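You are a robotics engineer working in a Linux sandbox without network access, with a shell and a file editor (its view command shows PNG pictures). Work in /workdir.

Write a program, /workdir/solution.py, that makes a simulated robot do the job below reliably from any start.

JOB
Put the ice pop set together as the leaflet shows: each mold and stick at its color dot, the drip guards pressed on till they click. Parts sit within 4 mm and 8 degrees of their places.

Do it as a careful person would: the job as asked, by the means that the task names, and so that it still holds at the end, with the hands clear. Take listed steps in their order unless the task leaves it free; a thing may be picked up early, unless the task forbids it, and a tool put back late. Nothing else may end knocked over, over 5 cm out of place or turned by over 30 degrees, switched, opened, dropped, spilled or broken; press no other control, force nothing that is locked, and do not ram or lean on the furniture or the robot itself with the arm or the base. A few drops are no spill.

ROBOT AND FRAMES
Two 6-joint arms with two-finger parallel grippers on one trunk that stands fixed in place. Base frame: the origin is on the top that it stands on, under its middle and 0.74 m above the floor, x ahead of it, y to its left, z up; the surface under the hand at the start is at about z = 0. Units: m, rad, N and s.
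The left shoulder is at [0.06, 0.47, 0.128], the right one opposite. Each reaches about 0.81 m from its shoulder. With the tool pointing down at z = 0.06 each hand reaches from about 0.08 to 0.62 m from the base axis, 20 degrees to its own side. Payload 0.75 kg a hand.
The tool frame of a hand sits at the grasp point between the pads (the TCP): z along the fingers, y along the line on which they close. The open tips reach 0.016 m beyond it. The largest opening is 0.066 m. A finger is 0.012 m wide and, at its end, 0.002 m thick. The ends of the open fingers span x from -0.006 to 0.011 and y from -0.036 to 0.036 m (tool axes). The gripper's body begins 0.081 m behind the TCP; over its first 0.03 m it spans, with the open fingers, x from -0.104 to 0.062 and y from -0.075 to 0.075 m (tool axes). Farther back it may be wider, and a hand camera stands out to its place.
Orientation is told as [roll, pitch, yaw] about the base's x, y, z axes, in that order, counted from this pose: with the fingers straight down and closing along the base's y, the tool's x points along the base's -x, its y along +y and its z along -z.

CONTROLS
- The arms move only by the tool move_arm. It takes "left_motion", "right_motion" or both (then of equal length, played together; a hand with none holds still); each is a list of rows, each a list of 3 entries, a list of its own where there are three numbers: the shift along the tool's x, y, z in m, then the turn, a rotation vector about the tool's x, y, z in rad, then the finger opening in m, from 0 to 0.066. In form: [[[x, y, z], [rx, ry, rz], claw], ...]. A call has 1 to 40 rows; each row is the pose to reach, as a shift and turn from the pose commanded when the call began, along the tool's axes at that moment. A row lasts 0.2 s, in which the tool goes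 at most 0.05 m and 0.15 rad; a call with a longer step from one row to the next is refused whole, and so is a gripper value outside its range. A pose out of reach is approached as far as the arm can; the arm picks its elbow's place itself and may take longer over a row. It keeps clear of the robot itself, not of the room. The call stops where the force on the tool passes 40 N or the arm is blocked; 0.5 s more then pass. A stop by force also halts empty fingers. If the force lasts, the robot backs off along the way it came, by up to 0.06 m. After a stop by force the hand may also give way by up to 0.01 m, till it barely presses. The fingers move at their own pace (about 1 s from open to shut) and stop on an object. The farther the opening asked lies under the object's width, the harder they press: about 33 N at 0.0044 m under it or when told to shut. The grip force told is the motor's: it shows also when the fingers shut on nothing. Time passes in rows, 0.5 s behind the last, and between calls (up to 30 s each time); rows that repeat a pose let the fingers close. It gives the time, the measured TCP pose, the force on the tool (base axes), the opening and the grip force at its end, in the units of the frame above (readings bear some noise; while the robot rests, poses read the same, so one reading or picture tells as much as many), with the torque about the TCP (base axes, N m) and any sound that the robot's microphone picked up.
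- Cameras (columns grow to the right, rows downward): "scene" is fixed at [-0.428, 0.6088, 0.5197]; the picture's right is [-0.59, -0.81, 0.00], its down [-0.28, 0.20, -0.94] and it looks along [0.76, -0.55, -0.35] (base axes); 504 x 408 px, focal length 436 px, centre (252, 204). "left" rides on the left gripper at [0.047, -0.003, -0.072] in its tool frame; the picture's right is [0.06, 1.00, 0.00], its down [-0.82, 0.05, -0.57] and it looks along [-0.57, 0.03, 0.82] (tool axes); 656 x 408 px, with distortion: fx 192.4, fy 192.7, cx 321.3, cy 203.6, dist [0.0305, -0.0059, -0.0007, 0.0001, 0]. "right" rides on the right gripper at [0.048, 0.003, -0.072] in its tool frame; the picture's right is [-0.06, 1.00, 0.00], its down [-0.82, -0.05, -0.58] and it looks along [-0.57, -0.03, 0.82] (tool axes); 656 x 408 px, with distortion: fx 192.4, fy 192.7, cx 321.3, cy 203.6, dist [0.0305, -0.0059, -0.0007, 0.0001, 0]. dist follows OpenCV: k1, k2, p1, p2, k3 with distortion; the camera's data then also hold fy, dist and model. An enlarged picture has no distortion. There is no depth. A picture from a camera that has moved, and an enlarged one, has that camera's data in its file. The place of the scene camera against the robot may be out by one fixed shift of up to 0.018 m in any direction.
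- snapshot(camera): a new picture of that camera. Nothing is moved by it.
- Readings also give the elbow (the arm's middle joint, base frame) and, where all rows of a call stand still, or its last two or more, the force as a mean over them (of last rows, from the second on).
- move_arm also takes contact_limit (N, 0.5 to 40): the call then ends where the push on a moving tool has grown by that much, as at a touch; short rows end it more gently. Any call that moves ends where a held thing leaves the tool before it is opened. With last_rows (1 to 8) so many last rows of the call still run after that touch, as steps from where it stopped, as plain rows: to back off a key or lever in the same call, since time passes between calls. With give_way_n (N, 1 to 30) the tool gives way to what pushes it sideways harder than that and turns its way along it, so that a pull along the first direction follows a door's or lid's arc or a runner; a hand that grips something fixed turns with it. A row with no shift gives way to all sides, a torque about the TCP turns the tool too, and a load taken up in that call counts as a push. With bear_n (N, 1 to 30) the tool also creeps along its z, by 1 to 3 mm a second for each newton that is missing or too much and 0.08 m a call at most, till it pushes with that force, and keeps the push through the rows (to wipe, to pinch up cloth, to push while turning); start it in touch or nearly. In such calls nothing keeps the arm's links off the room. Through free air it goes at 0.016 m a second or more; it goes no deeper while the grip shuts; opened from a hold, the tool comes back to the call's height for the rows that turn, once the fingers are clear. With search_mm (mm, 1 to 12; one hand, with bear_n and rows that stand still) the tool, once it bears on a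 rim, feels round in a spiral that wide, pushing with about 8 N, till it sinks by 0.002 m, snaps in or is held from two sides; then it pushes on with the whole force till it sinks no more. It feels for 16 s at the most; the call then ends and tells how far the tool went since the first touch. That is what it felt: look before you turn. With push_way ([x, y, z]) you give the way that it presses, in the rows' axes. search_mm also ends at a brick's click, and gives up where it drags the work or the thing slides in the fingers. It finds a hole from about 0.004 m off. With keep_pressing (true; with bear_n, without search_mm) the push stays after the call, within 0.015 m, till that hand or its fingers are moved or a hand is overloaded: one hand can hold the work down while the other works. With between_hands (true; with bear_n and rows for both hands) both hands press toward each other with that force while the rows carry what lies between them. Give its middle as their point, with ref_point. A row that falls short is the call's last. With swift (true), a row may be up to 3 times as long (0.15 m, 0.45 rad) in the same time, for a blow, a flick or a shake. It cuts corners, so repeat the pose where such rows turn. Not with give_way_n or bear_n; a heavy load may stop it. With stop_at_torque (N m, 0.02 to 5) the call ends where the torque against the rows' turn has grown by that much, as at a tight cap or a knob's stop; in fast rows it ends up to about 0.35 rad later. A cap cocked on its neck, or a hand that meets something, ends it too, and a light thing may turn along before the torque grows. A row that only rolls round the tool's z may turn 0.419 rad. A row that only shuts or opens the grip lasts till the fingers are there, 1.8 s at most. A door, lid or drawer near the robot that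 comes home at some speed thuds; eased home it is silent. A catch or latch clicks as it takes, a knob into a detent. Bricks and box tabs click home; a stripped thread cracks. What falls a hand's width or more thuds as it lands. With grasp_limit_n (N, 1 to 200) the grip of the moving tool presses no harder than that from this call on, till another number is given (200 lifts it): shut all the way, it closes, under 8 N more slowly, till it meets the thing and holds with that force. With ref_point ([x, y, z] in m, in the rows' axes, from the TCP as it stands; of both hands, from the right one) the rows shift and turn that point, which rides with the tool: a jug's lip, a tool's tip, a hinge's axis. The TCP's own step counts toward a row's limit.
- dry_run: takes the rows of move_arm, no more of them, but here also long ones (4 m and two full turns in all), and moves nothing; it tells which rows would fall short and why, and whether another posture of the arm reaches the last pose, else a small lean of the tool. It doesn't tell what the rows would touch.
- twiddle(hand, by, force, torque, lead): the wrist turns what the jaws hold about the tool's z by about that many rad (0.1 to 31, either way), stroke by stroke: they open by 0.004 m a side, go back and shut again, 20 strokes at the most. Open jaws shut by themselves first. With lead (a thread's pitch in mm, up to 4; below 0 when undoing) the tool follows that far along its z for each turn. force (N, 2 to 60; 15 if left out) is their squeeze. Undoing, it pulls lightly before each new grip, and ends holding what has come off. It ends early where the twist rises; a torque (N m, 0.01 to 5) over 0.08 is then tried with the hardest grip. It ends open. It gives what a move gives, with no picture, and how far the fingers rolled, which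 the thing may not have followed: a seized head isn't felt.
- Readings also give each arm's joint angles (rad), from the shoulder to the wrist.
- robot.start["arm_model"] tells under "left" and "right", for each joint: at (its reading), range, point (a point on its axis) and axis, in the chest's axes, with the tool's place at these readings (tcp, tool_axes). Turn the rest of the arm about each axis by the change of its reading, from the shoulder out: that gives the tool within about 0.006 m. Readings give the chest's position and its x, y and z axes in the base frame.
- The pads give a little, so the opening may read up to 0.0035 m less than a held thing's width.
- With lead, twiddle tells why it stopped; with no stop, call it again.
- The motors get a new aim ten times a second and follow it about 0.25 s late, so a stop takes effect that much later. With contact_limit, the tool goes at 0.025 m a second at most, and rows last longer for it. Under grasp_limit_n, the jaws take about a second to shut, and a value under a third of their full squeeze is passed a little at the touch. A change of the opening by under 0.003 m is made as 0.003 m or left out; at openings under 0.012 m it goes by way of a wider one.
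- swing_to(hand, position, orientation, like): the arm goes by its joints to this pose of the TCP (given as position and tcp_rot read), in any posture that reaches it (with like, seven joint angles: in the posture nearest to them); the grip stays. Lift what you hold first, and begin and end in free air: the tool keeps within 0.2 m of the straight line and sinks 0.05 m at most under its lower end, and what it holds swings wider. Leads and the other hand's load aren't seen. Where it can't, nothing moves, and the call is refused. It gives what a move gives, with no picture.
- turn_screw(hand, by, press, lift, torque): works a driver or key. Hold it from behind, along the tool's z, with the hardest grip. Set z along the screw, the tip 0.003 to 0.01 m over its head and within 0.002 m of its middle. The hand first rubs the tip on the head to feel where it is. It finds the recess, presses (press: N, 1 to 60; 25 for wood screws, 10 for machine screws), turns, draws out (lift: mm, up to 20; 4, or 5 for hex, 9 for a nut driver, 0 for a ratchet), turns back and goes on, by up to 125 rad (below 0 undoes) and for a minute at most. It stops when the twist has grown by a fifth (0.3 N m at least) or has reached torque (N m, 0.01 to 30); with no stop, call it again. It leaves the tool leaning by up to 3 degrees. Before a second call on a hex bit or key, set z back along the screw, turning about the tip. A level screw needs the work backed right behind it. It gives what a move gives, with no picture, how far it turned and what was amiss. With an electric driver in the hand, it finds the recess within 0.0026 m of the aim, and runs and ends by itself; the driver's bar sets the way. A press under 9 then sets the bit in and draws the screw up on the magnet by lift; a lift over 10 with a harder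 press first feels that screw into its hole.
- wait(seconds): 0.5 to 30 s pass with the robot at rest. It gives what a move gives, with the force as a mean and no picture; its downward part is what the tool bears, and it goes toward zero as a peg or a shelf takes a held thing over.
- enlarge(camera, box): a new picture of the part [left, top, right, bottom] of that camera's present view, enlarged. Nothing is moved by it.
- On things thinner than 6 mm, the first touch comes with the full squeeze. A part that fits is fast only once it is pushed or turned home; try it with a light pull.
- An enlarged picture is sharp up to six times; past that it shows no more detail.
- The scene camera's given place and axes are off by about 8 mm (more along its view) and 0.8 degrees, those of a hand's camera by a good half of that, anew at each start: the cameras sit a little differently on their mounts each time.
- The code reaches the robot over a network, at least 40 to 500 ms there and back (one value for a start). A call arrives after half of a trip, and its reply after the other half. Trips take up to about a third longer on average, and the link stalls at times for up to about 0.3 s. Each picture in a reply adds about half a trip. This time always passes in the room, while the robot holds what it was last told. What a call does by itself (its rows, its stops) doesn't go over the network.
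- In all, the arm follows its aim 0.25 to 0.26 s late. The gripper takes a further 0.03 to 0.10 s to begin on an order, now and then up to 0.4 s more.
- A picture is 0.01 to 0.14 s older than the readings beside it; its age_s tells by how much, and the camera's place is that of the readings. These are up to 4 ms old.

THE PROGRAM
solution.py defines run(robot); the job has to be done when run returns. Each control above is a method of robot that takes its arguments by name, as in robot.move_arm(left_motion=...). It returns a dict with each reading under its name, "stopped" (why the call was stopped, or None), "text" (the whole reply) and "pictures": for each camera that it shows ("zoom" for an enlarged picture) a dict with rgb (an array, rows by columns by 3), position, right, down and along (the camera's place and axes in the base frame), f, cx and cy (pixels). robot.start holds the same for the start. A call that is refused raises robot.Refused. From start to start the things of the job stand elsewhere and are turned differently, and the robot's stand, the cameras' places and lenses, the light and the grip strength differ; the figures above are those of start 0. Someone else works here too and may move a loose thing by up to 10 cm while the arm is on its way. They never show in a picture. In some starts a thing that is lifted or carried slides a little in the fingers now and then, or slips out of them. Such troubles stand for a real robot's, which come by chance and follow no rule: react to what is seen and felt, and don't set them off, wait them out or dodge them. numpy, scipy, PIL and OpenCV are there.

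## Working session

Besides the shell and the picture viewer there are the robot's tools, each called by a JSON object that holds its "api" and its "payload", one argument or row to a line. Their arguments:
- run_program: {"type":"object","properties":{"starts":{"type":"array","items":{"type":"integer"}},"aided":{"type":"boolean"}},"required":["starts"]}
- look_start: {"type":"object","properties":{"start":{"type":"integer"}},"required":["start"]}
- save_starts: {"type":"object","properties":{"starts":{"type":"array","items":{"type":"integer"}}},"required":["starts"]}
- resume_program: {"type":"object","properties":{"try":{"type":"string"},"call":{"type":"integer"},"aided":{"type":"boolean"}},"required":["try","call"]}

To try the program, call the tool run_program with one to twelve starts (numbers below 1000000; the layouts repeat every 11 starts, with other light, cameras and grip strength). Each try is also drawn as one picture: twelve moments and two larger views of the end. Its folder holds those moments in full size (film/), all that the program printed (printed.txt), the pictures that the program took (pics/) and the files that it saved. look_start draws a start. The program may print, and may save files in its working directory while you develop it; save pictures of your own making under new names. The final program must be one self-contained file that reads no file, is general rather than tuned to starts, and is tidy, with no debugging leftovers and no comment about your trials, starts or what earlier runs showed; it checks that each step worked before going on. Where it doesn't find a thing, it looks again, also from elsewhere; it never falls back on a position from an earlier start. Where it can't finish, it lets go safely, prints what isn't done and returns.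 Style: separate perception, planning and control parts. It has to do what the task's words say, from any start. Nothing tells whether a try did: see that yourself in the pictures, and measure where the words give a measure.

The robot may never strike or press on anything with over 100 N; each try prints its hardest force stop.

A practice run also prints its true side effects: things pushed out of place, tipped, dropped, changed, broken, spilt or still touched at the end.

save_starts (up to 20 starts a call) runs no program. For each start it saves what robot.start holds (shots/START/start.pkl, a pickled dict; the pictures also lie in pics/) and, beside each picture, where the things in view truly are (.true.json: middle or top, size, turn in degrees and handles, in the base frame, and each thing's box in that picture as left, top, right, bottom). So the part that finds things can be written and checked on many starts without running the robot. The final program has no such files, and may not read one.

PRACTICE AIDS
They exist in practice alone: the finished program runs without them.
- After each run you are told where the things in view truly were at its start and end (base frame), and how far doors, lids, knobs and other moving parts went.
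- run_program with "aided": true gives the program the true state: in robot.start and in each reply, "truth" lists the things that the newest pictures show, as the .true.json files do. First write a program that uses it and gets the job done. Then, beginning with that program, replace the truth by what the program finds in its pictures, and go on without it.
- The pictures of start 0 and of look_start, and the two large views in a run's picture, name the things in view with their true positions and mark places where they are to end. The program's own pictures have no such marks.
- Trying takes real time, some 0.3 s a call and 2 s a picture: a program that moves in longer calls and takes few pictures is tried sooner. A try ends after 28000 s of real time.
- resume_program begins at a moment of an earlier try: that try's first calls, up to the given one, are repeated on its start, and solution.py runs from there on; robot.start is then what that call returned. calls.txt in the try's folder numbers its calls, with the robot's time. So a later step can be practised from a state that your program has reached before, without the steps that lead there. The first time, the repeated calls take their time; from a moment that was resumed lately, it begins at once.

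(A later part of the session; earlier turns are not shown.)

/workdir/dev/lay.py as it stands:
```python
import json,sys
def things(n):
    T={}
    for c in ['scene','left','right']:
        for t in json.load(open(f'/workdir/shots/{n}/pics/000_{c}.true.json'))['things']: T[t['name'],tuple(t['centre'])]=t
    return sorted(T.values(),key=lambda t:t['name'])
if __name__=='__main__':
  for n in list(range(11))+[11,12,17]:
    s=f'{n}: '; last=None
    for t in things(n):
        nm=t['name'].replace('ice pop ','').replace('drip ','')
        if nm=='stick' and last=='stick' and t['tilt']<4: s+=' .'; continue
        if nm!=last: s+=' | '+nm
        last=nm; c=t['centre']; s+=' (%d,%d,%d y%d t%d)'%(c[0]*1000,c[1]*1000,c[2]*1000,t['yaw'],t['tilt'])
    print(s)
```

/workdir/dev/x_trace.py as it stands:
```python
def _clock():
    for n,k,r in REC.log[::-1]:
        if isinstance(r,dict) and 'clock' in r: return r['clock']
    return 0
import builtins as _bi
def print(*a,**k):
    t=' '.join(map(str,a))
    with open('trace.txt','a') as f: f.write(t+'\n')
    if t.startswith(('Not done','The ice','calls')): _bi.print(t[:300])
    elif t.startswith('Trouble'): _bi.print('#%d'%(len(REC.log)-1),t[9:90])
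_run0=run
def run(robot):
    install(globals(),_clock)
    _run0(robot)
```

```bash
cd /workdir; cat src/c_parts.py src/e_scene.py
```

```text
# ---------------------------------------------------------------------------------------------------------------------
# Models: the parts. Each has its origin in its middle, z up as it finally stands, x across its thin side.
# ---------------------------------------------------------------------------------------------------------------------

CONTOUR, CREASE, MARK = 0, 1, 2


def loft(*outlines):
    """The corners of a convex piece from outlines given in millimetres."""
    return MM * np.vstack([rounded_outline(*outline) for outline in outlines])


def edge_samples(start, end, first, second, kind, spacing):
    """Rows of point, direction, the normals of the faces on either side, kind and length, along one edge."""
    count = max(1, round(length(end - start) / spacing))
    return [[*(start + (index + 0.5) / count * (end - start)), *unit(end - start), *first, *second, kind,
             length(end - start) / count] for index in range(count)]


class Shape:
    """A part as convex pieces, with flat outlines (marks) on top or below, some seen through a rim (window)."""

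    def __init__(self, name, pieces, marks=(), window=None, spacing=2.5 * MM, marks_only=False):
        self.name, self.window = name, window
        self.corners, self.planes, self.main_planes, rows = np.vstack(pieces), [], [], []
        self.half = np.abs(self.corners).max(0)
        self.pieces = pieces
        for corners in pieces:
            hull = ConvexHull(corners)
            self.planes.append(np.unique(hull.equations.round(7), axis=0))
            normals = np.vstack([np.eye(3), -np.eye(3)])
            if np.ptp(corners[:, Z]) > 0.08:
                normals = hull.equations[np.argmax(normals @ hull.equations[:, :3].T, 1), :3]
            self.main_planes.append(np.float32(np.column_stack([normals, -(normals @ corners.T).max(1)])))
            for facet, corner in itertools.product(range(len(hull.simplices)), range(3)):
                other = hull.neighbors[facet, corner]
                first, second = hull.equations[facet, :3], hull.equations[other, :3]
                if other > facet and first @ second < 0.99999 and not marks_only:
                    start, end = corners[np.delete(hull.simplices[facet], corner)]
                    rows += edge_samples(start, end, first, second, CREASE if first @ second < 0.3 else CONTOUR, spacing)
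        for corners in marks:
            facing = (0, 0, np.sign(corners[0, Z]))
            for start, end in zip(corners, np.roll(corners, -1, 0)):
                if length(end - start) > 1e-6:
                    rows += edge_samples(start, end, facing, facing, MARK, spacing)
        rows = np.array(rows)
        self.points, self.directions, self.first, self.second = np.split(rows[:, :12], 4, 1)
        self.kinds, self.lengths = rows[:, 12], rows[:, 13]
        self.filling = self.samples(48)
        self.boxes = [np.column_stack([corners.min(0), corners.max(0)]) for corners in pieces]

    def samples(self, count, margin=1.0 * MM):
        """Points that fill the part, evenly up to its corners."""
        points = np.random.default_rng(0).uniform(-1, 1, (6000, 3)) * self.half
        points = points[np.any([(points @ planes[:, :3].T + planes[:, 3]).max(1) < -margin for planes in self.planes], 0)]
        chosen, gaps = [], length(points)
        for _ in range(count):
            chosen.append(points[np.argmax(gaps)])
            gaps = np.minimum(gaps if len(chosen) > 1 else np.inf, length(points - chosen[-1]))
        return np.array(chosen)

    def resting(self, rotation):
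        """The pose with this rotation in which the part touches the table."""
        return shift(z=-place_points(rotation, self.corners)[..., Z].min(-1)) @ rotation

    def settled(self, pose):
        """The pose turned onto a face on which the part can rest, if it is within some degrees of that; else None."""
        ups = -self.main_planes[0][:, :3].astype(float)
        up = pose[:3, :3] @ ups[np.argmax(ups @ pose[Z, :3])]
        if up[Z] < np.cos(5 * DEG):
            return None
        return make_pose(Rotation.align_vectors([[0, 0, 1]], [up])[0].as_matrix() @ pose[:3, :3], pose[:3, 3])

    def hides(self, eye, points):
        """Which points (in the part's frame) lie behind the part as seen from the eye."""
        hidden = np.zeros(len(points), bool)
        for planes in self.planes:
            at_eye, at_points = planes[:, :3] @ eye + planes[:, 3] + 2e-4, points @ planes[:, :3].T + planes[:, 3] + 2e-4
            with np.errstate(divide="ignore", invalid="ignore"):
                crossing = at_eye / (at_eye - at_points)
            enters = np.where(at_eye > 0, np.where(at_points < 0, crossing, 2), 0).max(1)
            leaves = np.where((at_eye <= 0) & (at_points > 0), crossing, 1).min(1)
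            hidden |= enters < leaves
        return hidden

    def met_by(self, eyes, rays):
        """For each eye and its row of rays (in the part's frame): which meet the part, taken with sharp corners."""
        met = False
        for planes in self.main_planes:
            slopes = np.float32(rays) @ planes[:, :3].T + np.float32(1e-9)
            crossing = -np.float32(eyes @ planes[:, :3].T + planes[:, 3])[:, None] / slopes
            met = met | (np.where(slopes < 0, crossing, 0).max(-1) < np.where(slopes > 0, crossing, np.inf).min(-1))
        return met

    def edges_seen(self, eye):
        """The indices of the edge samples that show from the eye, and which of them lie on the outline."""
        rays = unit(eye - self.points)
        first, second = (self.first * rays).sum(1), (self.second * rays).sum(1)
        mark = self.kinds == MARK
        outline = ~mark & (first * second < 0)
        seen = outline | ((self.kinds == CREASE) & (first > 0.15) & (second > 0.15))
        seen[seen] = ~self.hides(eye, self.points[seen])
        through = first > 0.15
        if self.window is not None:
            depth = (self.half[Z] - np.abs(self.points[:, Z])) / np.maximum(first, 0.15)
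            through &= (depth < 1e-4) | (np.abs(self.points + rays * depth[:, None])[:, :2] < self.window).all(1)
        indices = np.flatnonzero(seen | (mark & through))
        return indices, outline[indices]


SLOT_PITCH, SLOT_Y, DOT_Y = 0.062, 0.008, -0.034
SLOT_X = (np.arange(4) - 1.5) * SLOT_PITCH
DOTS = [loft((7.8, 7.8, 7.8, 9.3)) + (x, DOT_Y, 0) for x in SLOT_X]
STAND = Shape("stand", [loft((130, 50, 9.5, -9), (130, 50, 9.5, 9))],
              [loft((130, 50, 9.5, 9))] + [loft((12, 23, 4.5, 9)) + (x, SLOT_Y, 0) for x in SLOT_X] + DOTS,
              spacing=5 * MM, marks_only=True)
MOLD = Shape("mold", [loft((9.7, 21.4, 2.5, -44.3), (14, 25, 5.3, 44.5))], [loft((12, 23, 3.5, 44.5))])
GUARD = Shape("drip guard", [loft((18, 29, 5.8, -1.5), (18, 29, 5.8, 9)), loft((10.7, 21.9, 2.4, -9), (10.7, 21.9, 2.4, -1))],
              [loft((15.6, 26.6, 4.4, 9)), loft((15.4, 26.5, 4.4, 1.6)), loft((2.7, 7.2, 0.5, 1.2)), loft((2.7, 7.2, 0.5, -9))],
              window=(15.6 * MM, 26.6 * MM))
STICK = Shape("stick", [(loft((21.8, 10.8, 3.5, -5), (21.8, 10.8, 3.5, 5)) + (34.1 * MM, 0, 0))[:, ::-1],
                        MM * np.array([(x, y * side, z) for x in (-1.5, 1.5) for side in (-1, 1)
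                                       for y, z in ((3, -56), (5.7, -48), (5.7, 13))])])

STICK.lengths[np.abs(STICK.directions[:, X]) > 0.99] *= 3  # its short edges tell the most about its place and lean

# The ways in which each part can lie: a turn about one of its axes, in degrees.
RESTS = {STAND: [(X, 0)],
         MOLD: [(X, 0), (X, 180)] + [(axis, angle) for axis in (X, Y) for angle in (70, 88, 106)],
         GUARD: [(X, 0), (X, 180)] + [(axis, angle) for axis in (X, Y) for angle in (25, 55, 90, 155)],
         STICK: [(X, 0), (X, 90), (Y, 70), (Y, 90), (Y, 110)]}
BOARD_TOP = 0.008
MOLD_BOARD_HALF, STICK_BOARD_HALF = np.array([0.085, 0.105]), np.array([0.1, 0.12])
MOLD_HOLDERS = [shift(x, y, 0.012) for x in (-0.042, 0.042) for y in (-0.052, 0.052)]
MOLD_HOLDER_HALF, STICK_HOLDER_HALF = (0.02, 0.031, 0.012), (0.014, 0.014, 0.022)


@dataclass
class Step:
    """How one kind of part goes onto what comes before it (its base), and how it is handled."""
    base: Shape
    seat: float  # height of its middle over that of its base
    depth: float  # how far it sinks into its base
    leeway: tuple  # how far off its foot may be, across and along, and still go in
    lift: float  # how far it has to rise to come free of a holder
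    grips: dict  # the heights at which it can be gripped, with their drawbacks
    asides: tuple  # how far off its axis it can be gripped, as a share of the way to its edge
    leans: dict  # the hand's leans against it, in degrees, with their drawbacks; above zero it points to the camera's side
    setbacks: tuple  # how far the pads may stay short of its middle
    wide_cost: float  # drawback of a grip across its wide side
    lookout: tuple  # how far aside of and above its entry it is held to see the base
    drops: tuple  # how far over its seat it may be let go
    rests: tuple  # the ways in which it may be put down for a new grip
    tries: int  # how often its seat is tried before it is put down for a new grip


# From some leans the camera looks straight into a mold's mouth, and cannot tell how it has turned between the pads.
MOLD_LEANS = {0: 0, 15: 0.1, 30: 0.1, 42: 0.3, 52: 0.3, 65: 0.3, 90: 0.75, 135: 0.75, 180: 0.75,
              -15: 0.75, -30: 2.5, -42: 2.5, -52: 2, -65: 1, -90: 0.75, -135: 0.75}
GUARD_LEANS = {lean: 0.15 * (lean < 0) for lean in MOLD_LEANS}
STICK_LEANS = {12: 0, 20: 0.1, 30: 0.3, -53: 0.25, -58: 0.25, -75: 0.3, -90: 0.3, 90: 0.3, 75: 0.5, -110: 0.5, 110: 0.5}
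STEPS = {MOLD: Step(STAND, seat=0.0395, depth=0.014, leeway=(0.002, 0.0018), lift=0.04, grips={0.028: 0, 0.01: 0.36},
                    asides=(0,), leans=MOLD_LEANS, setbacks=(0, 0.004, 0.008), wide_cost=0.4, lookout=(0.02, 0.035), drops=(0,),
                    rests=((X, 0), (Y, 87.2), (X, 87.7), (X, 180)), tries=4),
         GUARD: Step(MOLD, seat=0.0475, depth=0.007, leeway=(0.0014, 0.0014), lift=0.03, grips={0.004: 0},
                     asides=(0, -0.45, 0.45), leans=GUARD_LEANS, setbacks=(0, 0.003, 0.006, 0.0085, 0.011), wide_cost=1.0, lookout=(0.03, 0.035),
                     drops=(0,), rests=((X, 0), (Y, 90), (X, 90), (X, 180)), tries=4),
         STICK: Step(GUARD, seat=-0.011, depth=0.068, leeway=(0.001, 0.0025), lift=0.05, grips={0.038: 0, 0.022: 2.5, 0.049: 2.5},
                     asides=(0,), leans=STICK_LEANS, setbacks=(0, 0.004, 0.008, 0.011), wide_cost=0.8, lookout=(0.007, 0.022),
                     drops=(0.003, 0.02, 0.035, 0.048), rests=((X, 90), (Y, 90)), tries=9)}
TRAY_FLOOR = 1.4 * MM


def seat_on_base(shape, slot):
    return shift(*((SLOT_X[slot], SLOT_Y) if shape is MOLD else (0, 0)), STEPS[shape].seat)


@dataclass(eq=False)
class Part:
    shape: Shape
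    colour: int
    pose: np.ndarray
    slot: int = None  # at which slot it is seated

    @property
    def fixed(self):
        return self.shape is STAND or self.slot is not None

    def blocks(self):
        return [Block(self.pose @ shift(*box.mean(1)), np.ptp(box, axis=1) / 2, 1.5 * MM) for box in self.shape.boxes]

    def spheres(self):
        """Spheres (x, y, z, radius) that cover the part."""
        points = place_points(self.pose, np.vstack([box_surface(box, 0.015) for box in self.shape.boxes]))
        return np.column_stack([points, np.full(len(points), 2 * MM)])
CELL = 0.005
CELLS = np.stack(np.meshgrid(np.arange(-0.5, 0.9, CELL), np.arange(-0.9, 0.9, CELL), 0.0, indexing="ij"), -1)[:, :, 0]
FARTHEST = 0.6
TALLEST = 0.27


def without_specks(mask, size):
    """The part of a mask of cells that a disc of this size can sweep."""
    disc = cv2.getStructuringElement(cv2.MORPH_ELLIPSE, (round(size / CELL) | 1,) * 2)
    return cv2.morphologyEx(mask.astype(np.uint8), cv2.MORPH_OPEN, disc) > 0


def signed_distance(mask):
    return CELL * (ndimage.distance_transform_edt(~mask) - ndimage.distance_transform_edt(mask))


def large_patches(mask, area):
    patches, count = ndimage.label(mask)
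    return [patches == index for index in 1 + np.flatnonzero(np.bincount(patches.ravel())[1:] * CELL ** 2 > area)]


def cells_under(blocks, margin):
    under = np.zeros(CELLS.shape[:2], bool)
    for block in blocks:
        near = length(CELLS[..., :2] - block.pose[:2, 3]) < length(block.half) + margin
        under[near] |= block.distance(CELLS[near] + (0, 0, block.pose[Z, 3])) < margin
    return under


def cells_shown(view, cells):
    return view.locate(cells)[2] & (length(cells - view.camera[:3, 3]) < FARTHEST)


class Ground:
    """A map of the table: how far it reaches, where it is bare, where boards lie and where something tall may stand."""

    def __init__(self, views, parts):
        labels = np.array([labels_at(view, unexplained(view, parts), CELLS) * cells_shown(view, CELLS) for view in views])
        seen, table, wood = (labels > DARK).sum(0), (labels == TABLE).sum(0), (labels == WOOD).sum(0)
        feet = cells_under([block for block in FIXED_BLOCKS if block.pose[Z, 3] < 0.05], 0.0)
        surely = np.any([feet] + large_patches(without_specks(table > 0.6 * seen, 0.03), 0.015), 0)
        top, whole = np.zeros((2, *feet.shape), np.uint8)
        outline = cv2.convexHull(np.argwhere(surely.T).astype(np.int32))
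        cv2.fillConvexPoly(top, outline, 1)
        cv2.fillConvexPoly(whole, cv2.boxPoints(cv2.minAreaRect(outline)).round().astype(np.int32), 1)
        self.inward = -signed_distance(top > 0)
        bare, wooden = (table > 0.3 * seen) & (self.inward > 0), (wood > 0.3 * seen) & (self.inward > 0)
        self.boards = [block for patch in large_patches(without_specks(wooden, 0.01), 0.012) for block in self.board(patch)]
        known = bare | wooden | cells_under([block for part in parts for block in part.blocks()] + self.boards, 0.008)
        self.bare = signed_distance(~bare | cells_under(self.boards, 0.0) | feet)
        self.tall = signed_distance(without_specks(~known & (whole > 0) & (signed_distance(feet) > 0.03), 0.035)) - 0.01
        self.open = ~without_specks(~known, 0.13) & (self.inward > 0) & ~feet
        bulky = np.any([feet] + large_patches(without_specks(~known & (self.inward > 0), 0.05), 0.03), 0)
        self.roomy = self.open & (signed_distance(bulky) > 0.015) & (self.inward > 0.025)

    @staticmethod
    def board(patch):
        """The blocks of the board that a wooden patch of cells shows."""
        centre, size, angle = cv2.minAreaRect(CELLS[patch][:, :2].astype(np.float32))
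        pose, half = shift(*centre) @ turn(Z, (angle + 90 * (size[X] > size[Y])) * DEG), np.sort(size) / 2
        holders = MOLD_HOLDERS if length(half - MOLD_BOARD_HALF) < min(0.02, length(half - STICK_BOARD_HALF)) else []
        return [Block(pose, (*half, BOARD_TOP), 0.01)] + [Block(pose @ holder, MOLD_HOLDER_HALF) for holder in holders]

    def gaps(self, points):
        """How far the points are from anything tall and from walls, which may stand a little beyond the table."""
        index = np.clip(((points[..., :2] - CELLS[0, 0, :2]) / CELL + 0.5).astype(int), 0, np.array(CELLS.shape[:2]) - 1)
        row, column = index[..., 0], index[..., 1]
        return np.minimum(self.inward[row, column] + 0.07, np.maximum(self.tall[row, column], points[..., Z] - TALLEST))


class Scene:
    """What is known of the table and of the parts on it."""

    def __init__(self):
        self.parts, self.dots, self.clicked = [], (), set()
        self.ground, self.first_seen, self.riders = None, [], []

    @property
    def stand(self):
        return next((part for part in self.parts if part.shape is STAND), None)

    def others(self, *parts):
        return [part for part in self.parts if part not in parts]

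    def blocks(self, *without):
        """The obstacles on the table; a stick that was first seen upright stands in a holder."""
        holders = [Block(shift(*part.pose[:2, 3], STICK_HOLDER_HALF[Z]) @ turn(Z, heading_of(part.pose)), STICK_HOLDER_HALF)
                   for part in self.first_seen if in_holder(part.shape, part.pose)]
        return self.ground.boards + holders + [block for part in self.others(*without) for block in part.blocks()]

    def colour(self, shape, slot):
        return WHITE if shape is GUARD else self.dots[slot]

    def missing(self, shape):
        """The colours of the parts of this shape whose place is not known."""
        colours = [self.colour(shape, slot) for slot in range(len(self.dots))]
        for part in self.parts:
            if part.shape is shape:
                colours.remove(part.colour)
        return colours

    def seated(self, shape, slot):
        """The part of this shape that sits at a slot, if any does."""
        return next((part for part in self.parts if part.shape is shape and (part.slot == slot or shape is STAND)), None)

    def seat(self, shape, slot):
        """The pose that a part is to have at a slot, or None while its base is not there."""
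        base = self.seated(STEPS[shape].base, slot)
        return None if base is None else base.pose @ seat_on_base(shape, slot)

    def open_seats(self, shape):
        """For each slot that is ready for a part of this shape: the pose that it is to have."""
        return {slot: self.seat(shape, slot) for slot in range(len(self.dots))
                if self.seated(STEPS[shape].base, slot) and not self.seated(shape, slot)}

    def borne_by(self, base):
        """The seated parts that rest on a part, directly or not."""
        above = list(STEPS)[[STAND, *STEPS].index(base.shape):]
        return [part for part in self.parts
                if part.slot is not None and part.shape in above and (part.slot == base.slot or base.shape is STAND)]

    def move(self, part, pose):
        """Takes in a new pose of a part. What is fixed stays level, and what it bears moves along."""
        pose = levelled(pose, part.pose[Z, 3]) if part.fixed else pose
        for rider in self.borne_by(part):
            rider.pose = levelled(pose @ invert(part.pose) @ rider.pose, rider.pose[Z, 3])
        part.pose = pose

    def forget(self, part):
        borne = self.borne_by(part)
        if part.shape is STAND:
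            self.riders = [replace(rider, pose=invert(part.pose) @ rider.pose) for rider in borne]
        self.parts = self.others(part, *borne)

    def add(self, part):
        """Takes in a part; if it is where it belongs, it counts as seated from now on."""
        part.slot = None
        if part.shape is STAND:
            part.pose = levelled(part.pose, STAND.half[Z])
            self.parts += [replace(rider, pose=part.pose @ rider.pose) for rider in self.riders]
        else:
            for slot, seat in self.open_seats(part.shape).items():
                if part.colour == self.colour(part.shape, slot) and sits(part.pose, seat, 6 * MM, 8 * DEG):
                    part.slot, part.pose = slot, levelled(part.pose, seat[Z, 3])
                elif part.shape is GUARD and slot in self.clicked and sits(part.pose, seat, 0.015, np.inf):
                    part.slot, part.pose = slot, seat
        self.parts.append(part)

    def supports(self, shape, near=(0, 0), within=np.inf):
        """The points on which a part of this shape may rest."""
        points = [CELLS[self.ground.roomy if shape is GUARD else self.ground.open]]
        if shape is not STAND:
            points += [CELLS[cells_under([block], 0.0) & self.ground.open] + (0, 0, block.pose[Z, 3] + block.half[Z])
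                       for block in self.blocks() if block.pose[Z, Z] > 0.99]
            points += [seat[:3, 3] + rounded_outline(0.001, 0.001, 0.001, -shape.half[Z]) for seat in self.open_seats(shape).values()]
        points = np.vstack(points)
        return points[length(points[:, :2] - near[:2]) < within]

    def free_spots(self, near, count, spacing=0.06):
        """Bare places ahead of the trunk with room round them, the nearest first."""
        spots = CELLS[(self.ground.bare > 0.045) & ~cells_under(self.blocks(), 0.055) & (CELLS[..., X] > 0)]
        spots, chosen = spots[np.argsort(length(spots - near))], []
        while len(spots) and len(chosen) < count:
            chosen.append(spots[0])
            spots = spots[length(spots - spots[0]) > spacing]
        return np.reshape(chosen, (-1, 3))


def sits(pose, seat, distance, angle):
    """Whether a part is this near to a pose, either way round."""
    distances, angles = apart(pose, seat @ turn(Z, np.array([0, np.pi])))
    return distances[0] < distance and angles.min() < angle
```

```bash
cd /workdir; grep -n -i -E "trouble|slip|\[sim" dev/out/sl2.txt | cut -c1-200 | head -40; cat dev/x_drop.py; cat dev/all.sh; cat mk.sh
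```

```text
51:   [sim  311] left grips blue mold [0.257 0.151 0.053] w 25 off 0.0 lean 0
52:   [sim  313] SLIPS blue mold [0.14  0.108 0.023]
53:Trouble: the left arm stopped: left the tool.
54:Trouble: the blue mold slipped out.
58:   [sim  353] right grips blue mold [0.14  0.108 0.023] w 27 off 0.0 lean 36
64:   [sim  384] seated blue mold [ 0.2 -0.5 -0.1] tilt 0.3
69:   [sim  409] left grips green mold [0.301 0.271 0.053] w 25 off 0.0 lean 0
70:   [sim  411] SLIPS green mold [0.284 0.321 0.044]
71:Trouble: the left arm stopped: left the tool.
72:Trouble: the green mold slipped out.
76:   [sim  444] left grips orange mold [0.402 0.286 0.053] w 25 off 0.0 lean 0
77:   [sim  452] SLIPS orange mold [0.216 0.038 0.044]
78:Trouble: the left arm stopped: left the tool.
79:Trouble: the orange mold slipped out.
83:   [sim  508] left grips red mold [0.361 0.069 0.012] w 47 off -0.0 lean 3
87:   [sim  538] rested red mold [0.46  0.076 0.012] low -0.3 tilt 87
91:   [sim  560] left grips red mold [0.46  0.076 0.012] w 49 off 0.0 lean 35
97:   [sim  592] seated red mold [ 0.1 -0.1 -0. ] tilt 0.2
102:   [sim  620] right grips orange mold [0.216 0.038 0.044] w 25 off 0.3 lean 0
106:   [sim  646] rested orange mold [ 0.241 -0.15   0.044] low -0.3 tilt 180
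110:   [sim  668] right grips orange mold [ 0.241 -0.15   0.045] w 25 off 0.3 lean 45
114:   [sim  696] rested orange mold [ 0.16  -0.175  0.023] low -0.5 tilt 88
118:   [sim  715] right grips orange mold [ 0.16  -0.175  0.023] w 26 off 0.3 lean 36
124:   [sim  745] seated orange mold [-0.1 -0.6 -0.2] tilt 0.3
129:   [sim  770] left grips green mold [0.284 0.321 0.044] w 25 off -0.3 lean 45
133:   [sim  798] rested green mold [ 0.405 -0.019  0.023] low -0.1 tilt 88
137:   [sim  824] right grips green mold [ 0.405 -0.019  0.023] w 27 off -0.0 lean 23
143:   [sim  856] seated green mold [-0.  -0.3 -0.1] tilt 0.3
148:   [sim  875] right grips drip guard [ 0.262 -0.313  0.017] w 35 off 0.0 lean 0
156:   [sim  909] seated drip guard [ 0.2 -0.4 -0.4] tilt 0.1
164:   [sim  953] right grips drip guard [ 0.305 -0.218  0.015] w 35 off -0.0 lean 18
172:   [sim  980] seated drip guard [ 0.3 -0.7 -0.6] tilt 0.2
180:   [sim 1024] right grips drip guard [ 0.217 -0.388  0.017] w 35 off -0.0 lean 30
181:   [sim 1032] SLIPS drip guard [ 0.177 -0.224  0.009]
182:Trouble: the right arm stopped: left the tool.
183:Trouble: the drip guard slipped out.
184:   [sim 1035] short
185:Trouble: the right arm stopped: out of reach.
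186:   [sim 1037] short
187:Trouble: the right arm stopped: out of reach.
def _install_drops(robot):
    rng=np.random.default_rng(int(abs(robot.start['left_position'][0])*1e4+abs(robot.start['right_position'][1])*1e7+robot.start['pictures']['scene']['rgb'].sum()))
    todo={sh:int(rng.integers(1,5)) for sh,p in ((MOLD,DROP_P[0]),(GUARD,DROP_P[1]),(STICK,DROP_P[2])) if rng.random()<p}; count={}; box=[]
    old_init,old_call,old_move=Arms.__init__,Link.call,Arms.move
    def init(s,r): old_init(s,r); box.append(s)
    def move(s,arm,joints,opening=WIDEST):
        t=s.carried
        if s.holds(arm) and not hasattr(t,'counted'):
            t.counted=True; sh=t.part.shape; count[sh]=count.get(sh,0)+1; s.drop_now=count[sh]==todo.get(sh)
        try: return old_move(s,arm,joints,opening)
        finally: s.drop_now=False
    def call(s,name,**k):
        if name=='move_arm' and box and getattr(box[0],'drop_now',False):
            key=list(k)[0]; rows=k[key]; t=box[0].carried; box[0].drop_now=False; n=max(2,int((len(rows)-3)*rng.uniform(.1,.6)))
            old_call(s,name,**{key:rows[:n]}); r=dict(old_call(s,name,**{key:[[[0,0,0],[0,0,0],min(.066,t.width+.014)]]}))
            print('Trouble: INJECTED drop of %s row %d/%d at %s'%(describe(t.part.shape,t.part.colour),n,len(rows),np.round(r[t.side+'_position'],3)))
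            r['stopped']='the held thing left the tool'; return r
        return old_call(s,name,**k)
    Arms.__init__,Link.call,Arms.move=init,call,move
DROP_P=(.4,.6,1.)
_run1=run
def run(robot):
    _install_drops(robot); _run1(robot)
#!/bin/bash
# all.sh tag "options" starts...
export OMP_NUM_THREADS=1 OPENBLAS_NUM_THREADS=1; tag=$1; opt=$2; shift; shift; mkdir -p out
printf '%s\n' "$@" | xargs -P 2 -I{} sh -c "timeout 1500 python sim.py {} $opt > out/$tag{}.txt 2>&1"
for n in "$@"; do echo "== $n"; grep -E "Trouble|RESULT|Not done|Error|SLIPS|MOVED" out/$tag$n.txt | sed 's/np.float64//g' | cut -c1-200 | uniq -c | tail -8; done
#!/bin/bash
# traced dev build
cd /workdir; python build.py dev dev/trace_hooks.py dev/x_trace.py "$@"
```

```bash
cd /workdir; sed -n 176,196p dev/out/sl2.txt | cut -c1-220; wc -l dev/sim.py; grep -n "short" dev/sim.py
```

```text
 995   refit drip guard q0.92 f0.99 a0.40 c1.00 n125 d 0.1 -0.3 0.3 deg 0.0 0.0 0.1 
1005   press right True force [ 0.     0.    26.071] 
1008 plan drip guard slot 1 right w36 grasp-tilt 30 cost 1.5  (2.1s)
1018   refit drip guard q0.95 f0.99 a0.77 c1.00 n166 d -0.4 0.1 -0.4 deg 0.2 0.3 -0.1 
   [sim 1024] right grips drip guard [ 0.217 -0.388  0.017] w 35 off -0.0 lean 30
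   [sim 1032] SLIPS drip guard [ 0.177 -0.224  0.009]
Trouble: the right arm stopped: left the tool.
Trouble: the drip guard slipped out.
   [sim 1035] short
Trouble: the right arm stopped: out of reach.
   [sim 1037] short
Trouble: the right arm stopped: out of reach.
   [sim 1039] short
Trouble: the right arm stopped: out of reach.
   [sim 1040] short
Trouble: the right arm stopped: out of reach.
   [sim 1042] short
Trouble: the right arm stopped: out of reach.
   [sim 1044] short
Trouble: the right arm stopped: out of reach.
   [sim 1046] short
168 dev/sim.py
121:            if not s.drive(h,T): out['text']='short by'; s.say('short'); break
```

```bash
cd /workdir; cat dev/sim.py
```

```text
"""offline stand-in: kinematics with play, ray-cast pictures, collision reports. usage: sim.py start [key=value...]"""
import pickle, sys, time, numpy as np, cv2, sol as S
from sol import shift, turn, invert, X, Y, Z, MM, DEG, place_points, length
from lay import things
from scipy.spatial import ConvexHull
from scipy.spatial.transform import Rotation
np.set_printoptions(precision=3,suppress=True,linewidth=170)
class Refused(Exception): pass
RGB={S.WHITE:(215,215,212),S.RED:(190,35,35),S.ORANGE:(235,120,30),S.GREEN:(60,160,50),S.BLUE:(35,100,200),S.WOOD:(200,155,100),S.DARK:(22,22,22)}
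def planes(c): return np.unique(ConvexHull(c).equations.round(6),axis=0)
def bcorners(b): return np.vstack([S.rounded_outline(b.half[0],b.half[1],max(b.radius,1e-4),z,3) for z in(-b.half[2],b.half[2])])
def inrect(p,hx,hy,r): 
    x,y=np.abs(p[:,0])-hx+r,np.abs(p[:,1])-hy+r; return np.hypot(np.maximum(x,0),np.maximum(y,0))<=r
class Sim:
    Refused=Refused
    def __init__(s,n,seed=0,move=0,slip=0,slide=0,jitter=0):
        s.rng=rng=np.random.default_rng(n+1000*seed); s.opt=dict(move=move,slip=slip,slide=slide)
        st=pickle.load(open(f'/workdir/shots/{n%11}/start.pkl','rb')); s.r={k:v for k,v in st.items() if k!='pictures'}; s.start=st
        s.room=shift(-.115,-.18)@turn(Z,41*DEG) if n%11==6 else np.eye(4); T=things(n%11); s.parts=[]; s.fixed=[]; s.dots=[S.RED,S.ORANGE,S.GREEN,S.BLUE]
        if n%11==6: T.append(dict(name='mold board',centre=[-.02,.168,.012],yaw=-49,tilt=0))
        cols={k:list(rng.permutation(s.dots)) for k in('mold','stick')}
        for t in T:
            nm=t['name'].split()[-1]; c=np.array(t['centre']); P=shift(*c)@turn(Z,t['yaw']*DEG); F=shift(*c[:2])@turn(Z,t['yaw']*DEG)
            if nm=='stand':
                if jitter: P=shift(*rng.normal(0,.01,2))@P@turn(Z,rng.uniform(-.3,.3)+np.pi*rng.integers(2))
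                s.stand=S.Part(S.STAND,S.WHITE,P); s.parts.append(s.stand)
            elif nm=='mold':
                O=[P@turn(X if 0.02<c[2]<.024 and t['tilt']==88 else Y,t['tilt']*DEG*g) for g in rng.permutation([-1,1])]
                if 60<t['tilt']<85: b=[np.array(u['centre']) for u in T if ('stand' if n%11==10 else 'mold board') in u['name']][0]; O.sort(key=lambda o:o[:2,2]@(c-b)[:2])
                s.parts.append(S.Part(S.MOLD,cols[nm].pop(),O[0]))
            elif nm=='guard':
                b=[np.array(u['centre']) for u in T if 'stick board' in u['name']][0]
                s.parts.append(S.Part(S.GUARD,S.WHITE,max((P@turn(Y if t['tilt']>25 else X,t['tilt']*DEG*g) for g in (-1,1)),key=lambda o:o[:2,2]@(c-b)[:2])))
            elif nm=='stick': s.parts.append(S.Part(S.STICK,cols[nm].pop(),P)); s.fixed.append((S.Block(F@shift(z=.0215),(.013,.013,.0215)),S.WOOD))
            elif nm=='leaflet': s.leaflet=(F,np.array([(x,y,z) for x in(-.21,.21) for y,z in((-.0965,0),(.0965,0),(0,.265))]))
            elif t['name']=='mold board':
                s.fixed+=[(S.Block(F@shift(z=.004),(.085,.105,.004),.01),S.WOOD)]+[(S.Block(F@h,(.0175,.0285,.012)),S.WOOD) for h in S.MOLD_HOLDERS]
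            else: s.fixed.append((S.Block(F@shift(z=.004),(.12,.1,.004),.01),S.WOOD))
        s.fixed+=[(b,S.DARK) for b in S.FIXED_BLOCKS]; s.solids=[(b.pose,bcorners(b),planes(bcorners(b)),c) for b,c in s.fixed]+[(*s.leaflet,planes(s.leaflet[1]),S.WHITE)]
        s.cmd={}; s.q={}; s.cal={}; s.open={}; s.held={}; s.slack={}
        for h in S.SIDES:
            s.cmd[h]=S.make_pose(Rotation.from_euler('xyz',s.r[h+'_tcp_rot']).as_matrix(),s.r[h+'_position'])@S.POINTING_DOWN
            s.q[h]=np.array(s.r[h+'_joint angles'])[[0,1,3,4,5,6]]*S.JOINT_SIGNS[h]; s.slack[h]=s.q[h].copy(); s.open[h]=.066; s.held[h]=None
            s.cal[h]=S.Calibration(h,invert(s.cmd[h])@S.camera_pose(st['pictures'][h]),None,rng.normal(0,.8,18)*S.Calibration.SPREAD*np.r_[[1]*12,[.3]*6])
        s.clock=0; s.pics=0; s.calls=0; s.hits={}; s.clicked=set(); s.force={h:0 for h in S.SIDES}; s.moved=0; s.spent=0; s.last=[]
    def say(s,*a): print('   [sim %4.0f]'%s.clock,*a)
    def reply(s,**k):
        for h in S.SIDES:
            q=s.q[h]; T=S.tool_pose(h,q); s.r[h+'_joint angles']=list(np.insert(q*S.JOINT_SIGNS[h],2,0).round(3)); s.r[h+'_position']=list(T[:3,3].round(4)); s.r[h+'_tcp_rot']=list(Rotation.from_matrix((T@S.POINTING_DOWN)[:3,:3]).as_euler('xyz'))
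            s.r[h+'_opening']=s.open[h]; s.r[h+'_wrist_force']=[0,0,s.force[h]+4]
        s.calls+=1; s.clock+=.8; return {**s.r,'text':'','stopped':None,**k}
    def swing_to(s,hand,position,orientation,like):
        s.cmd[hand]=S.make_pose(Rotation.from_euler('xyz',orientation).as_matrix(),position)@S.POINTING_DOWN; s.drive(hand,s.cmd[hand]); return s.reply()
    def drive(s,h,T):
        c=S.solve_joints(h,T)
        if not np.all((c>np.array([-3.05,-1.81,.03,-3.05,-1.83,-3.05]))&(c<np.array([3.05,1.22,3.1,3.05,2.199,3.05]))): return False
        if min(b.distance(place_points(T,S.HAND_HULL)).min() for b in S.KEEP_OUT[3:])<-.005: return False
        g=S.gravity_load(h,s.q[h]); half=1e-3*(np.array([2.4,8,6,1.7,2.2,3])+np.array([0,1.5,0,0,0,0])*np.abs(g)); c=c-1e-3*(np.array([0,-2,-3,0,1,0])+np.array([0,-3.6,0,-14,-2,0])*g)
        s.slack[h]=np.clip(s.slack[h],c-half,c+half); s.q[h]=s.slack[h]+s.rng.normal(0,2e-4,6); s.force[h]=0; return True
    def tool(s,h): return s.cal[h].tool(s.q[h])
    def hit(s,what,d):
        if d<-.0003 and d<s.hits.get(what,0)-.001: s.say('HIT',what,'%.1f mm'%(d*1000))
        s.hits[what]=min(d,s.hits.get(what,0))
    def collide(s,h):
        T=s.tool(h); sp=S.hand_spheres(s.open[h]); H=place_points(T,sp[:,:3]); held=s.held[h] and s.held[h][0]; sets=[('hand',H)]
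        if held: held.pose=T@s.held[h][1]; sets.append(('load',place_points(held.pose,np.vstack([held.shape.filling,held.shape.corners[::4]]))))
        o=[x for x in S.SIDES if x!=h][0]; heard=''
        for nm,P in sets:
            s.hit(f'{h} {nm} table',P[:,2].min()); s.hit(f'{h} {nm} wall',(.81-place_points(invert(s.room),P)[:,0]).min())
            L=s.solids[-1]; s.hit(f'{h} {nm} leaflet',(place_points(invert(L[0]),P)@L[2][:,:3].T+L[2][:,3]).max(1).min())
            for i,b in enumerate([b for b,c in s.fixed]+S.arm_blocks(s.cal[o],s.q[o])):
                if nm=='load' and length(held.pose[:2,3]-s.held[h][2][:2])<.004: continue
                if length(b.pose[:3,3]-T[:3,3])<.3+length(b.half): s.hit(f'{h} {nm} block{i}',b.distance(P).min())
            for p in s.parts:
                if p is held or length(p.pose[:3,3]-T[:3,3])>.3: continue
                Q=place_points(invert(p.pose),P)
                if nm=='load':
                    if p.shape is S.STAND and held.shape is S.MOLD: Q=Q[~np.any([inrect(Q-(x,S.SLOT_Y,0),.012,.023,.002) for x in S.SLOT_X],0)]
                    if p.shape is S.MOLD: Q=Q[~inrect(Q,.012,.023,.002)]
                    if p.shape is S.GUARD: Q=Q[~(inrect(Q,.0027,.0072,1e-4)|(inrect(Q,.0156,.0266,.004)&(Q[:,2]>.0005)))]
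                elif p.shape is S.GUARD and not held and s.open[h]<.015:
                    ins=inrect(Q,.0156,.0266,.004); d=S.TRAY_FLOOR-Q[ins,2].min(initial=1); Q=Q[~ins]
                    if d>0:
                        J=S.jacobian(h,s.q[h],(S.tool_pose(h,s.q[h])@S.TIPS)[:3,3])[2]; F=d/(J@(J/S.Arm.STIFFNESS)); s.q[h]=s.q[h]+J/S.Arm.STIFFNESS*F; s.force[h]=F
                        if F>22 and p not in s.clicked: s.clicked.add(p); heard='snap'; p.pose=shift(z=-.001)@p.pose
                        return heard
                if len(Q): s.hit(f'{h} {nm} {S.describe(p.shape,p.colour)}',min((Q@pl[:,:3].T+pl[:,3]).max(1).min() for pl in p.shape.planes))
        return heard
    def seat(s,p):
        for x in S.SLOT_X:
            T=s.stand.pose@shift(x,S.SLOT_Y,{S.MOLD:.0395,S.GUARD:.0875,S.STICK:.076}[p.shape])
            if length(T[:2,3]-p.pose[:2,3])<.008 and p.pose[2,2]>.9 and p.pose[2,3]-T[2,3]<.04: return T
    def fall(s,p,scatter):
        for k in range(200):
            axis,ang=S.STEPS[p.shape].rests[s.rng.integers(len(S.STEPS[p.shape].rests))] if p.shape is not S.GUARD else (X,180*s.rng.integers(2))
            P=shift(*(p.pose[:2,3]+s.rng.normal(0,scatter+.0005*k,2)))@turn(Z,s.rng.uniform(0,7))@p.shape.resting(turn(axis,ang*DEG)); C=place_points(P,np.vstack([p.shape.corners,p.shape.filling]))
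            if all(b.distance(C).min()>.003 for b in [b for b,c in s.fixed]+[b for o in s.parts if o is not p for b in o.blocks()]) and place_points(invert(s.leaflet[0]),C)[:,1].max()<-.1+(np.abs(place_points(invert(s.leaflet[0]),C)[:,0]).min()>.22): p.pose=P; return
    def fingers(s,h,want):
        if s.held[h]:
            if want>s.open[h]+.003:
                p=s.held[h][0]; s.held[h]=None; T=s.seat(p); s.open[h]=want
                if T is not None: d=invert(T)@p.pose; s.say('seated',S.describe(p.shape,p.colour),(d[:3,3]*1000).round(1),'tilt %.1f'%np.degrees(np.arccos(min(1,d[2,2])))); p.pose=T@shift(d[0,3],d[1,3])@turn(Z,S.heading_of(d))
                else: low=place_points(p.pose,p.shape.corners)[:,2].min(); s.say('rested',S.describe(p.shape,p.colour),p.pose[:3,3],'low %.1f tilt %.0f'%(low*1000,np.degrees(np.arccos(min(1,p.pose[2,2]))))); p.pose=shift(z=-low)@p.pose
            return
        if want<s.open[h]:
            T=s.tool(h)
            for p in s.parts[0:]:
                if p.shape is S.STAND: continue
                L=invert(T)@p.pose; B=place_points(invert(L),np.stack(S.combinations(np.linspace(-.003,.01,5),np.linspace(-.5,.5,67)*s.open[h],[.008,.012,.015]),-1))
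                ins=np.any([(B@pl[:,:3].T+pl[:,3]).max(1)<0 for pl in p.shape.planes],0)
                if ins.any():
                    y=place_points(L,B[ins])[:,1]; w=np.ptp(y)
                    if want<w:
                        k=np.argmax(np.abs(L[1,:3])); a=L[:3,k]*np.sign(L[1,k]); fix=S.from_twist(np.r_[0,0,0,np.cross(a,[0,1,0])]); off=(y.max()+y.min())/2
                        s.held[h]=(p,S.PAD@fix@shift(0,-off)@invert(S.PAD)@L,p.pose[:3,3].copy()); s.open[h]=w; s.say(h,'grips',S.describe(p.shape,p.colour),p.pose[:3,3],'w %.0f off %.1f lean %.0f'%(w*1000,off*1000,np.degrees(np.arccos(-T[2,2])))); return
        s.open[h]=float(np.clip(want,s.open[h]-.015,s.open[h]+.015)) if s.stepwise else want
    def move_arm(s,**k):
        t0=time.time(); h=[h for h in S.SIDES if h+'_motion' in k][0]; rows=k[h+'_motion']; assert 0<len(rows)<=40; base=s.cmd[h]; out={}; s.stepwise=len(rows)>1
        for r in rows:
            T=base@S.from_twist(r[0]+r[1]); d,a=S.apart(s.cmd[h],T); assert d<=.05 and a<=.15 and 0<=r[2]<=.066,(d,a,r); s.cmd[h]=T; s.clock+=.2
            if not s.drive(h,T): out['text']='short by'; s.say('short'); break
            s.fingers(h,r[2]); out['heard']=s.collide(h) or out.get('heard')
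            if s.held[h] and d>.003 and s.held[h][0].pose[2,3]>s.held[h][2][2]+.03:
                p,L,c=s.held[h]
                if s.rng.random()<s.opt['slide'] and s.seat(p) is None: s.held[h]=(p,shift(z=-0)@S.PAD@shift(s.rng.normal(0,.001),0,abs(s.rng.normal(0,.002)))@turn(Y,s.rng.normal(0,.1))@invert(S.PAD)@L,c); s.say('slides')
                if s.rng.random()<s.opt['slip']: s.held[h]=None; s.fall(p,.02); s.open[h]=0; s.say('SLIPS',S.describe(p.shape,p.colour),p.pose[:3,3]); out['stopped']='left the tool'; break
            if not s.held[h] and s.moved<s.opt['move']:
                for p in s.parts:
                    if p.shape is not S.STAND and length(p.pose[:3,3]-s.tool(h)[:3,3])<.09 and s.seat(p) is None and p.shape is not S.STICK and s.rng.random()<.1: s.moved+=1; s.fall(p,.05); s.say('MOVED',S.describe(p.shape,p.colour),p.pose[:3,3])
        s.spent+=time.time()-t0; return s.reply(**out)
    def enlarge(s,camera,box):
        t0=time.time(); h=camera; k=656/(box[2]-box[0]); f=192.4*k; cx,cy=(321.3-box[0])*k,(203.6-box[1])*k; C=s.cal[h].camera(s.q[h]); o=C[:3,3]
        u,v=np.meshgrid((np.arange(656)+.5-cx)/f,(np.arange(408)+.5-cy)/f); D=(np.stack([u,v,np.ones_like(u)],-1)@C[:3,:3].T).astype(np.float32)
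        with np.errstate(all='ignore'):
            depth=np.where(D[...,2]<0,-o[2]/D[...,2],9); R=invert(s.room); P=(o+D*depth[...,None])@R[:3,:3].T+R[:3,3]; top=(np.abs(P[...,0]-.28)<.4)&(np.abs(P[...,1])<.625)
            im=np.where(top[...,None],(135,158,143),(170,150,125)).astype(np.float32); depth=np.where(top,depth,9); im[(P[...,0]>.81)]=(175,168,160)
            fing=[(s.tool(h),c,planes(c),S.DARK,None) for c in(S.finger_corners(s.open[h],g) for g in(-1,1))]
            for T,c,pl,col,sh in [(*x,None) for x in s.solids]+fing+[(p.pose,c,pl,p.colour,(p.shape,i)) for p in s.parts for i,(c,pl) in enumerate(zip(p.shape.pieces,p.shape.planes))]:
                q=place_points(invert(C)@T,c)
                if q[:,2].max()<.003: continue
                px=f*q[:,:2]/np.maximum(q[:,2:],.003)+(cx,cy); x0,y0=np.clip(px.min(0)-1,0,(656,408)).astype(int); x1,y1=np.clip(px.max(0)+2,0,(656,408)).astype(int)
                if x1<=x0 or y1<=y0: continue
                d=D[y0:y1,x0:x1]@T[:3,:3].astype(np.float32); e=(o-T[:3,3])@T[:3,:3]; den=d@pl[:,:3].T.astype(np.float32); t=-(pl[:,:3]@e+pl[:,3]).astype(np.float32)/den
                tin=np.where(den<0,t,-9); i=tin.argmax(-1); tin=tin.max(-1); m=(tin<np.where(den>0,t,9).min(-1))&(tin>0)&(tin<depth[y0:y1,x0:x1])
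                n=pl[i[m],:3]; colr=np.array(RGB[col],float)*(.68+.32*(n@T[:3,:3].T@np.array([.4,.3,.86])))[:,None]; p=e+d[m]*tin[m][:,None]; up=n[:,2]>.99
                if sh and sh[0] is S.STAND:
                    colr*=.85
                    for x,dc in zip(S.SLOT_X,s.dots): colr[up&inrect(p-(x,S.SLOT_Y,0),.012,.023,.0045)]*=.5; colr[up&inrect(p-(x,S.DOT_Y,0),.0078,.0078,.0078)]=RGB[dc]
                if sh and sh[0] is S.MOLD: colr[up&inrect(p,.012,.023,.0035)]*=.4
                if sh==(S.GUARD,0):
                    w=up&inrect(p,.0156,.0266,.0044); p2=p+d[m]*(-.0076/d[m][:,2:]); fl=inrect(p2,.0154,.0265,.0044); colr[w&~fl]*=.7; colr[w&fl]*=.88; colr[w&inrect(p2,.0027,.0072,.0005)]*=.3
                im[y0:y1,x0:x1][m]=colr; depth[y0:y1,x0:x1][m]=tin[m]
        im=np.clip(cv2.GaussianBlur(im,(0,0),.8)+s.rng.normal(0,1.5,im.shape),0,255).astype(np.uint8); N=S.tool_pose(h,s.q[h])@s.cal[h].mount
        s.pics+=1; s.clock+=2.3; s.last=s.last[-11:]+[im]; s.spent+=time.time()-t0
        return dict(pictures=dict(zoom=dict(rgb=im,f=f,cx=cx,cy=cy,position=N[:3,3],right=N[:3,0],down=N[:3,1],along=N[:3,2])))
    def report(s):
        good=0
        for p in s.parts:
            if p.shape is not S.STAND and s.seat(p) is not None and S.sits(p.pose,s.seat(p),.004,8*DEG):
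                i=np.argmin(np.abs(S.SLOT_X-(invert(s.stand.pose)@p.pose)[0,3])); good+=(p in s.clicked) if p.shape is S.GUARD else p.colour==s.dots[i]
        return 'RESULT good %d/12 clock %.0f pics %d calls %d hits %s'%(good,s.clock,s.pics,s.calls,{k:round(v*1000,1) for k,v in s.hits.items() if v<-.0003})
if __name__=='__main__':
    import trace_hooks
    sim=Sim(int(sys.argv[1]),**{a.split('=')[0]:eval(a.split('=')[1]) for a in sys.argv[2:]}); t=time.time(); trace_hooks.install(S,lambda:sim.clock)
    try: S.run(sim)
    finally:
        print(sim.report(),'real %.0f s (sim %.0f)'%(time.time()-t,sim.spent)); from plot import grid
        grid([cv2.resize(i,None,fx=.55,fy=.55) for i in sim.last],4,'/workdir/pics/sim.png')
```

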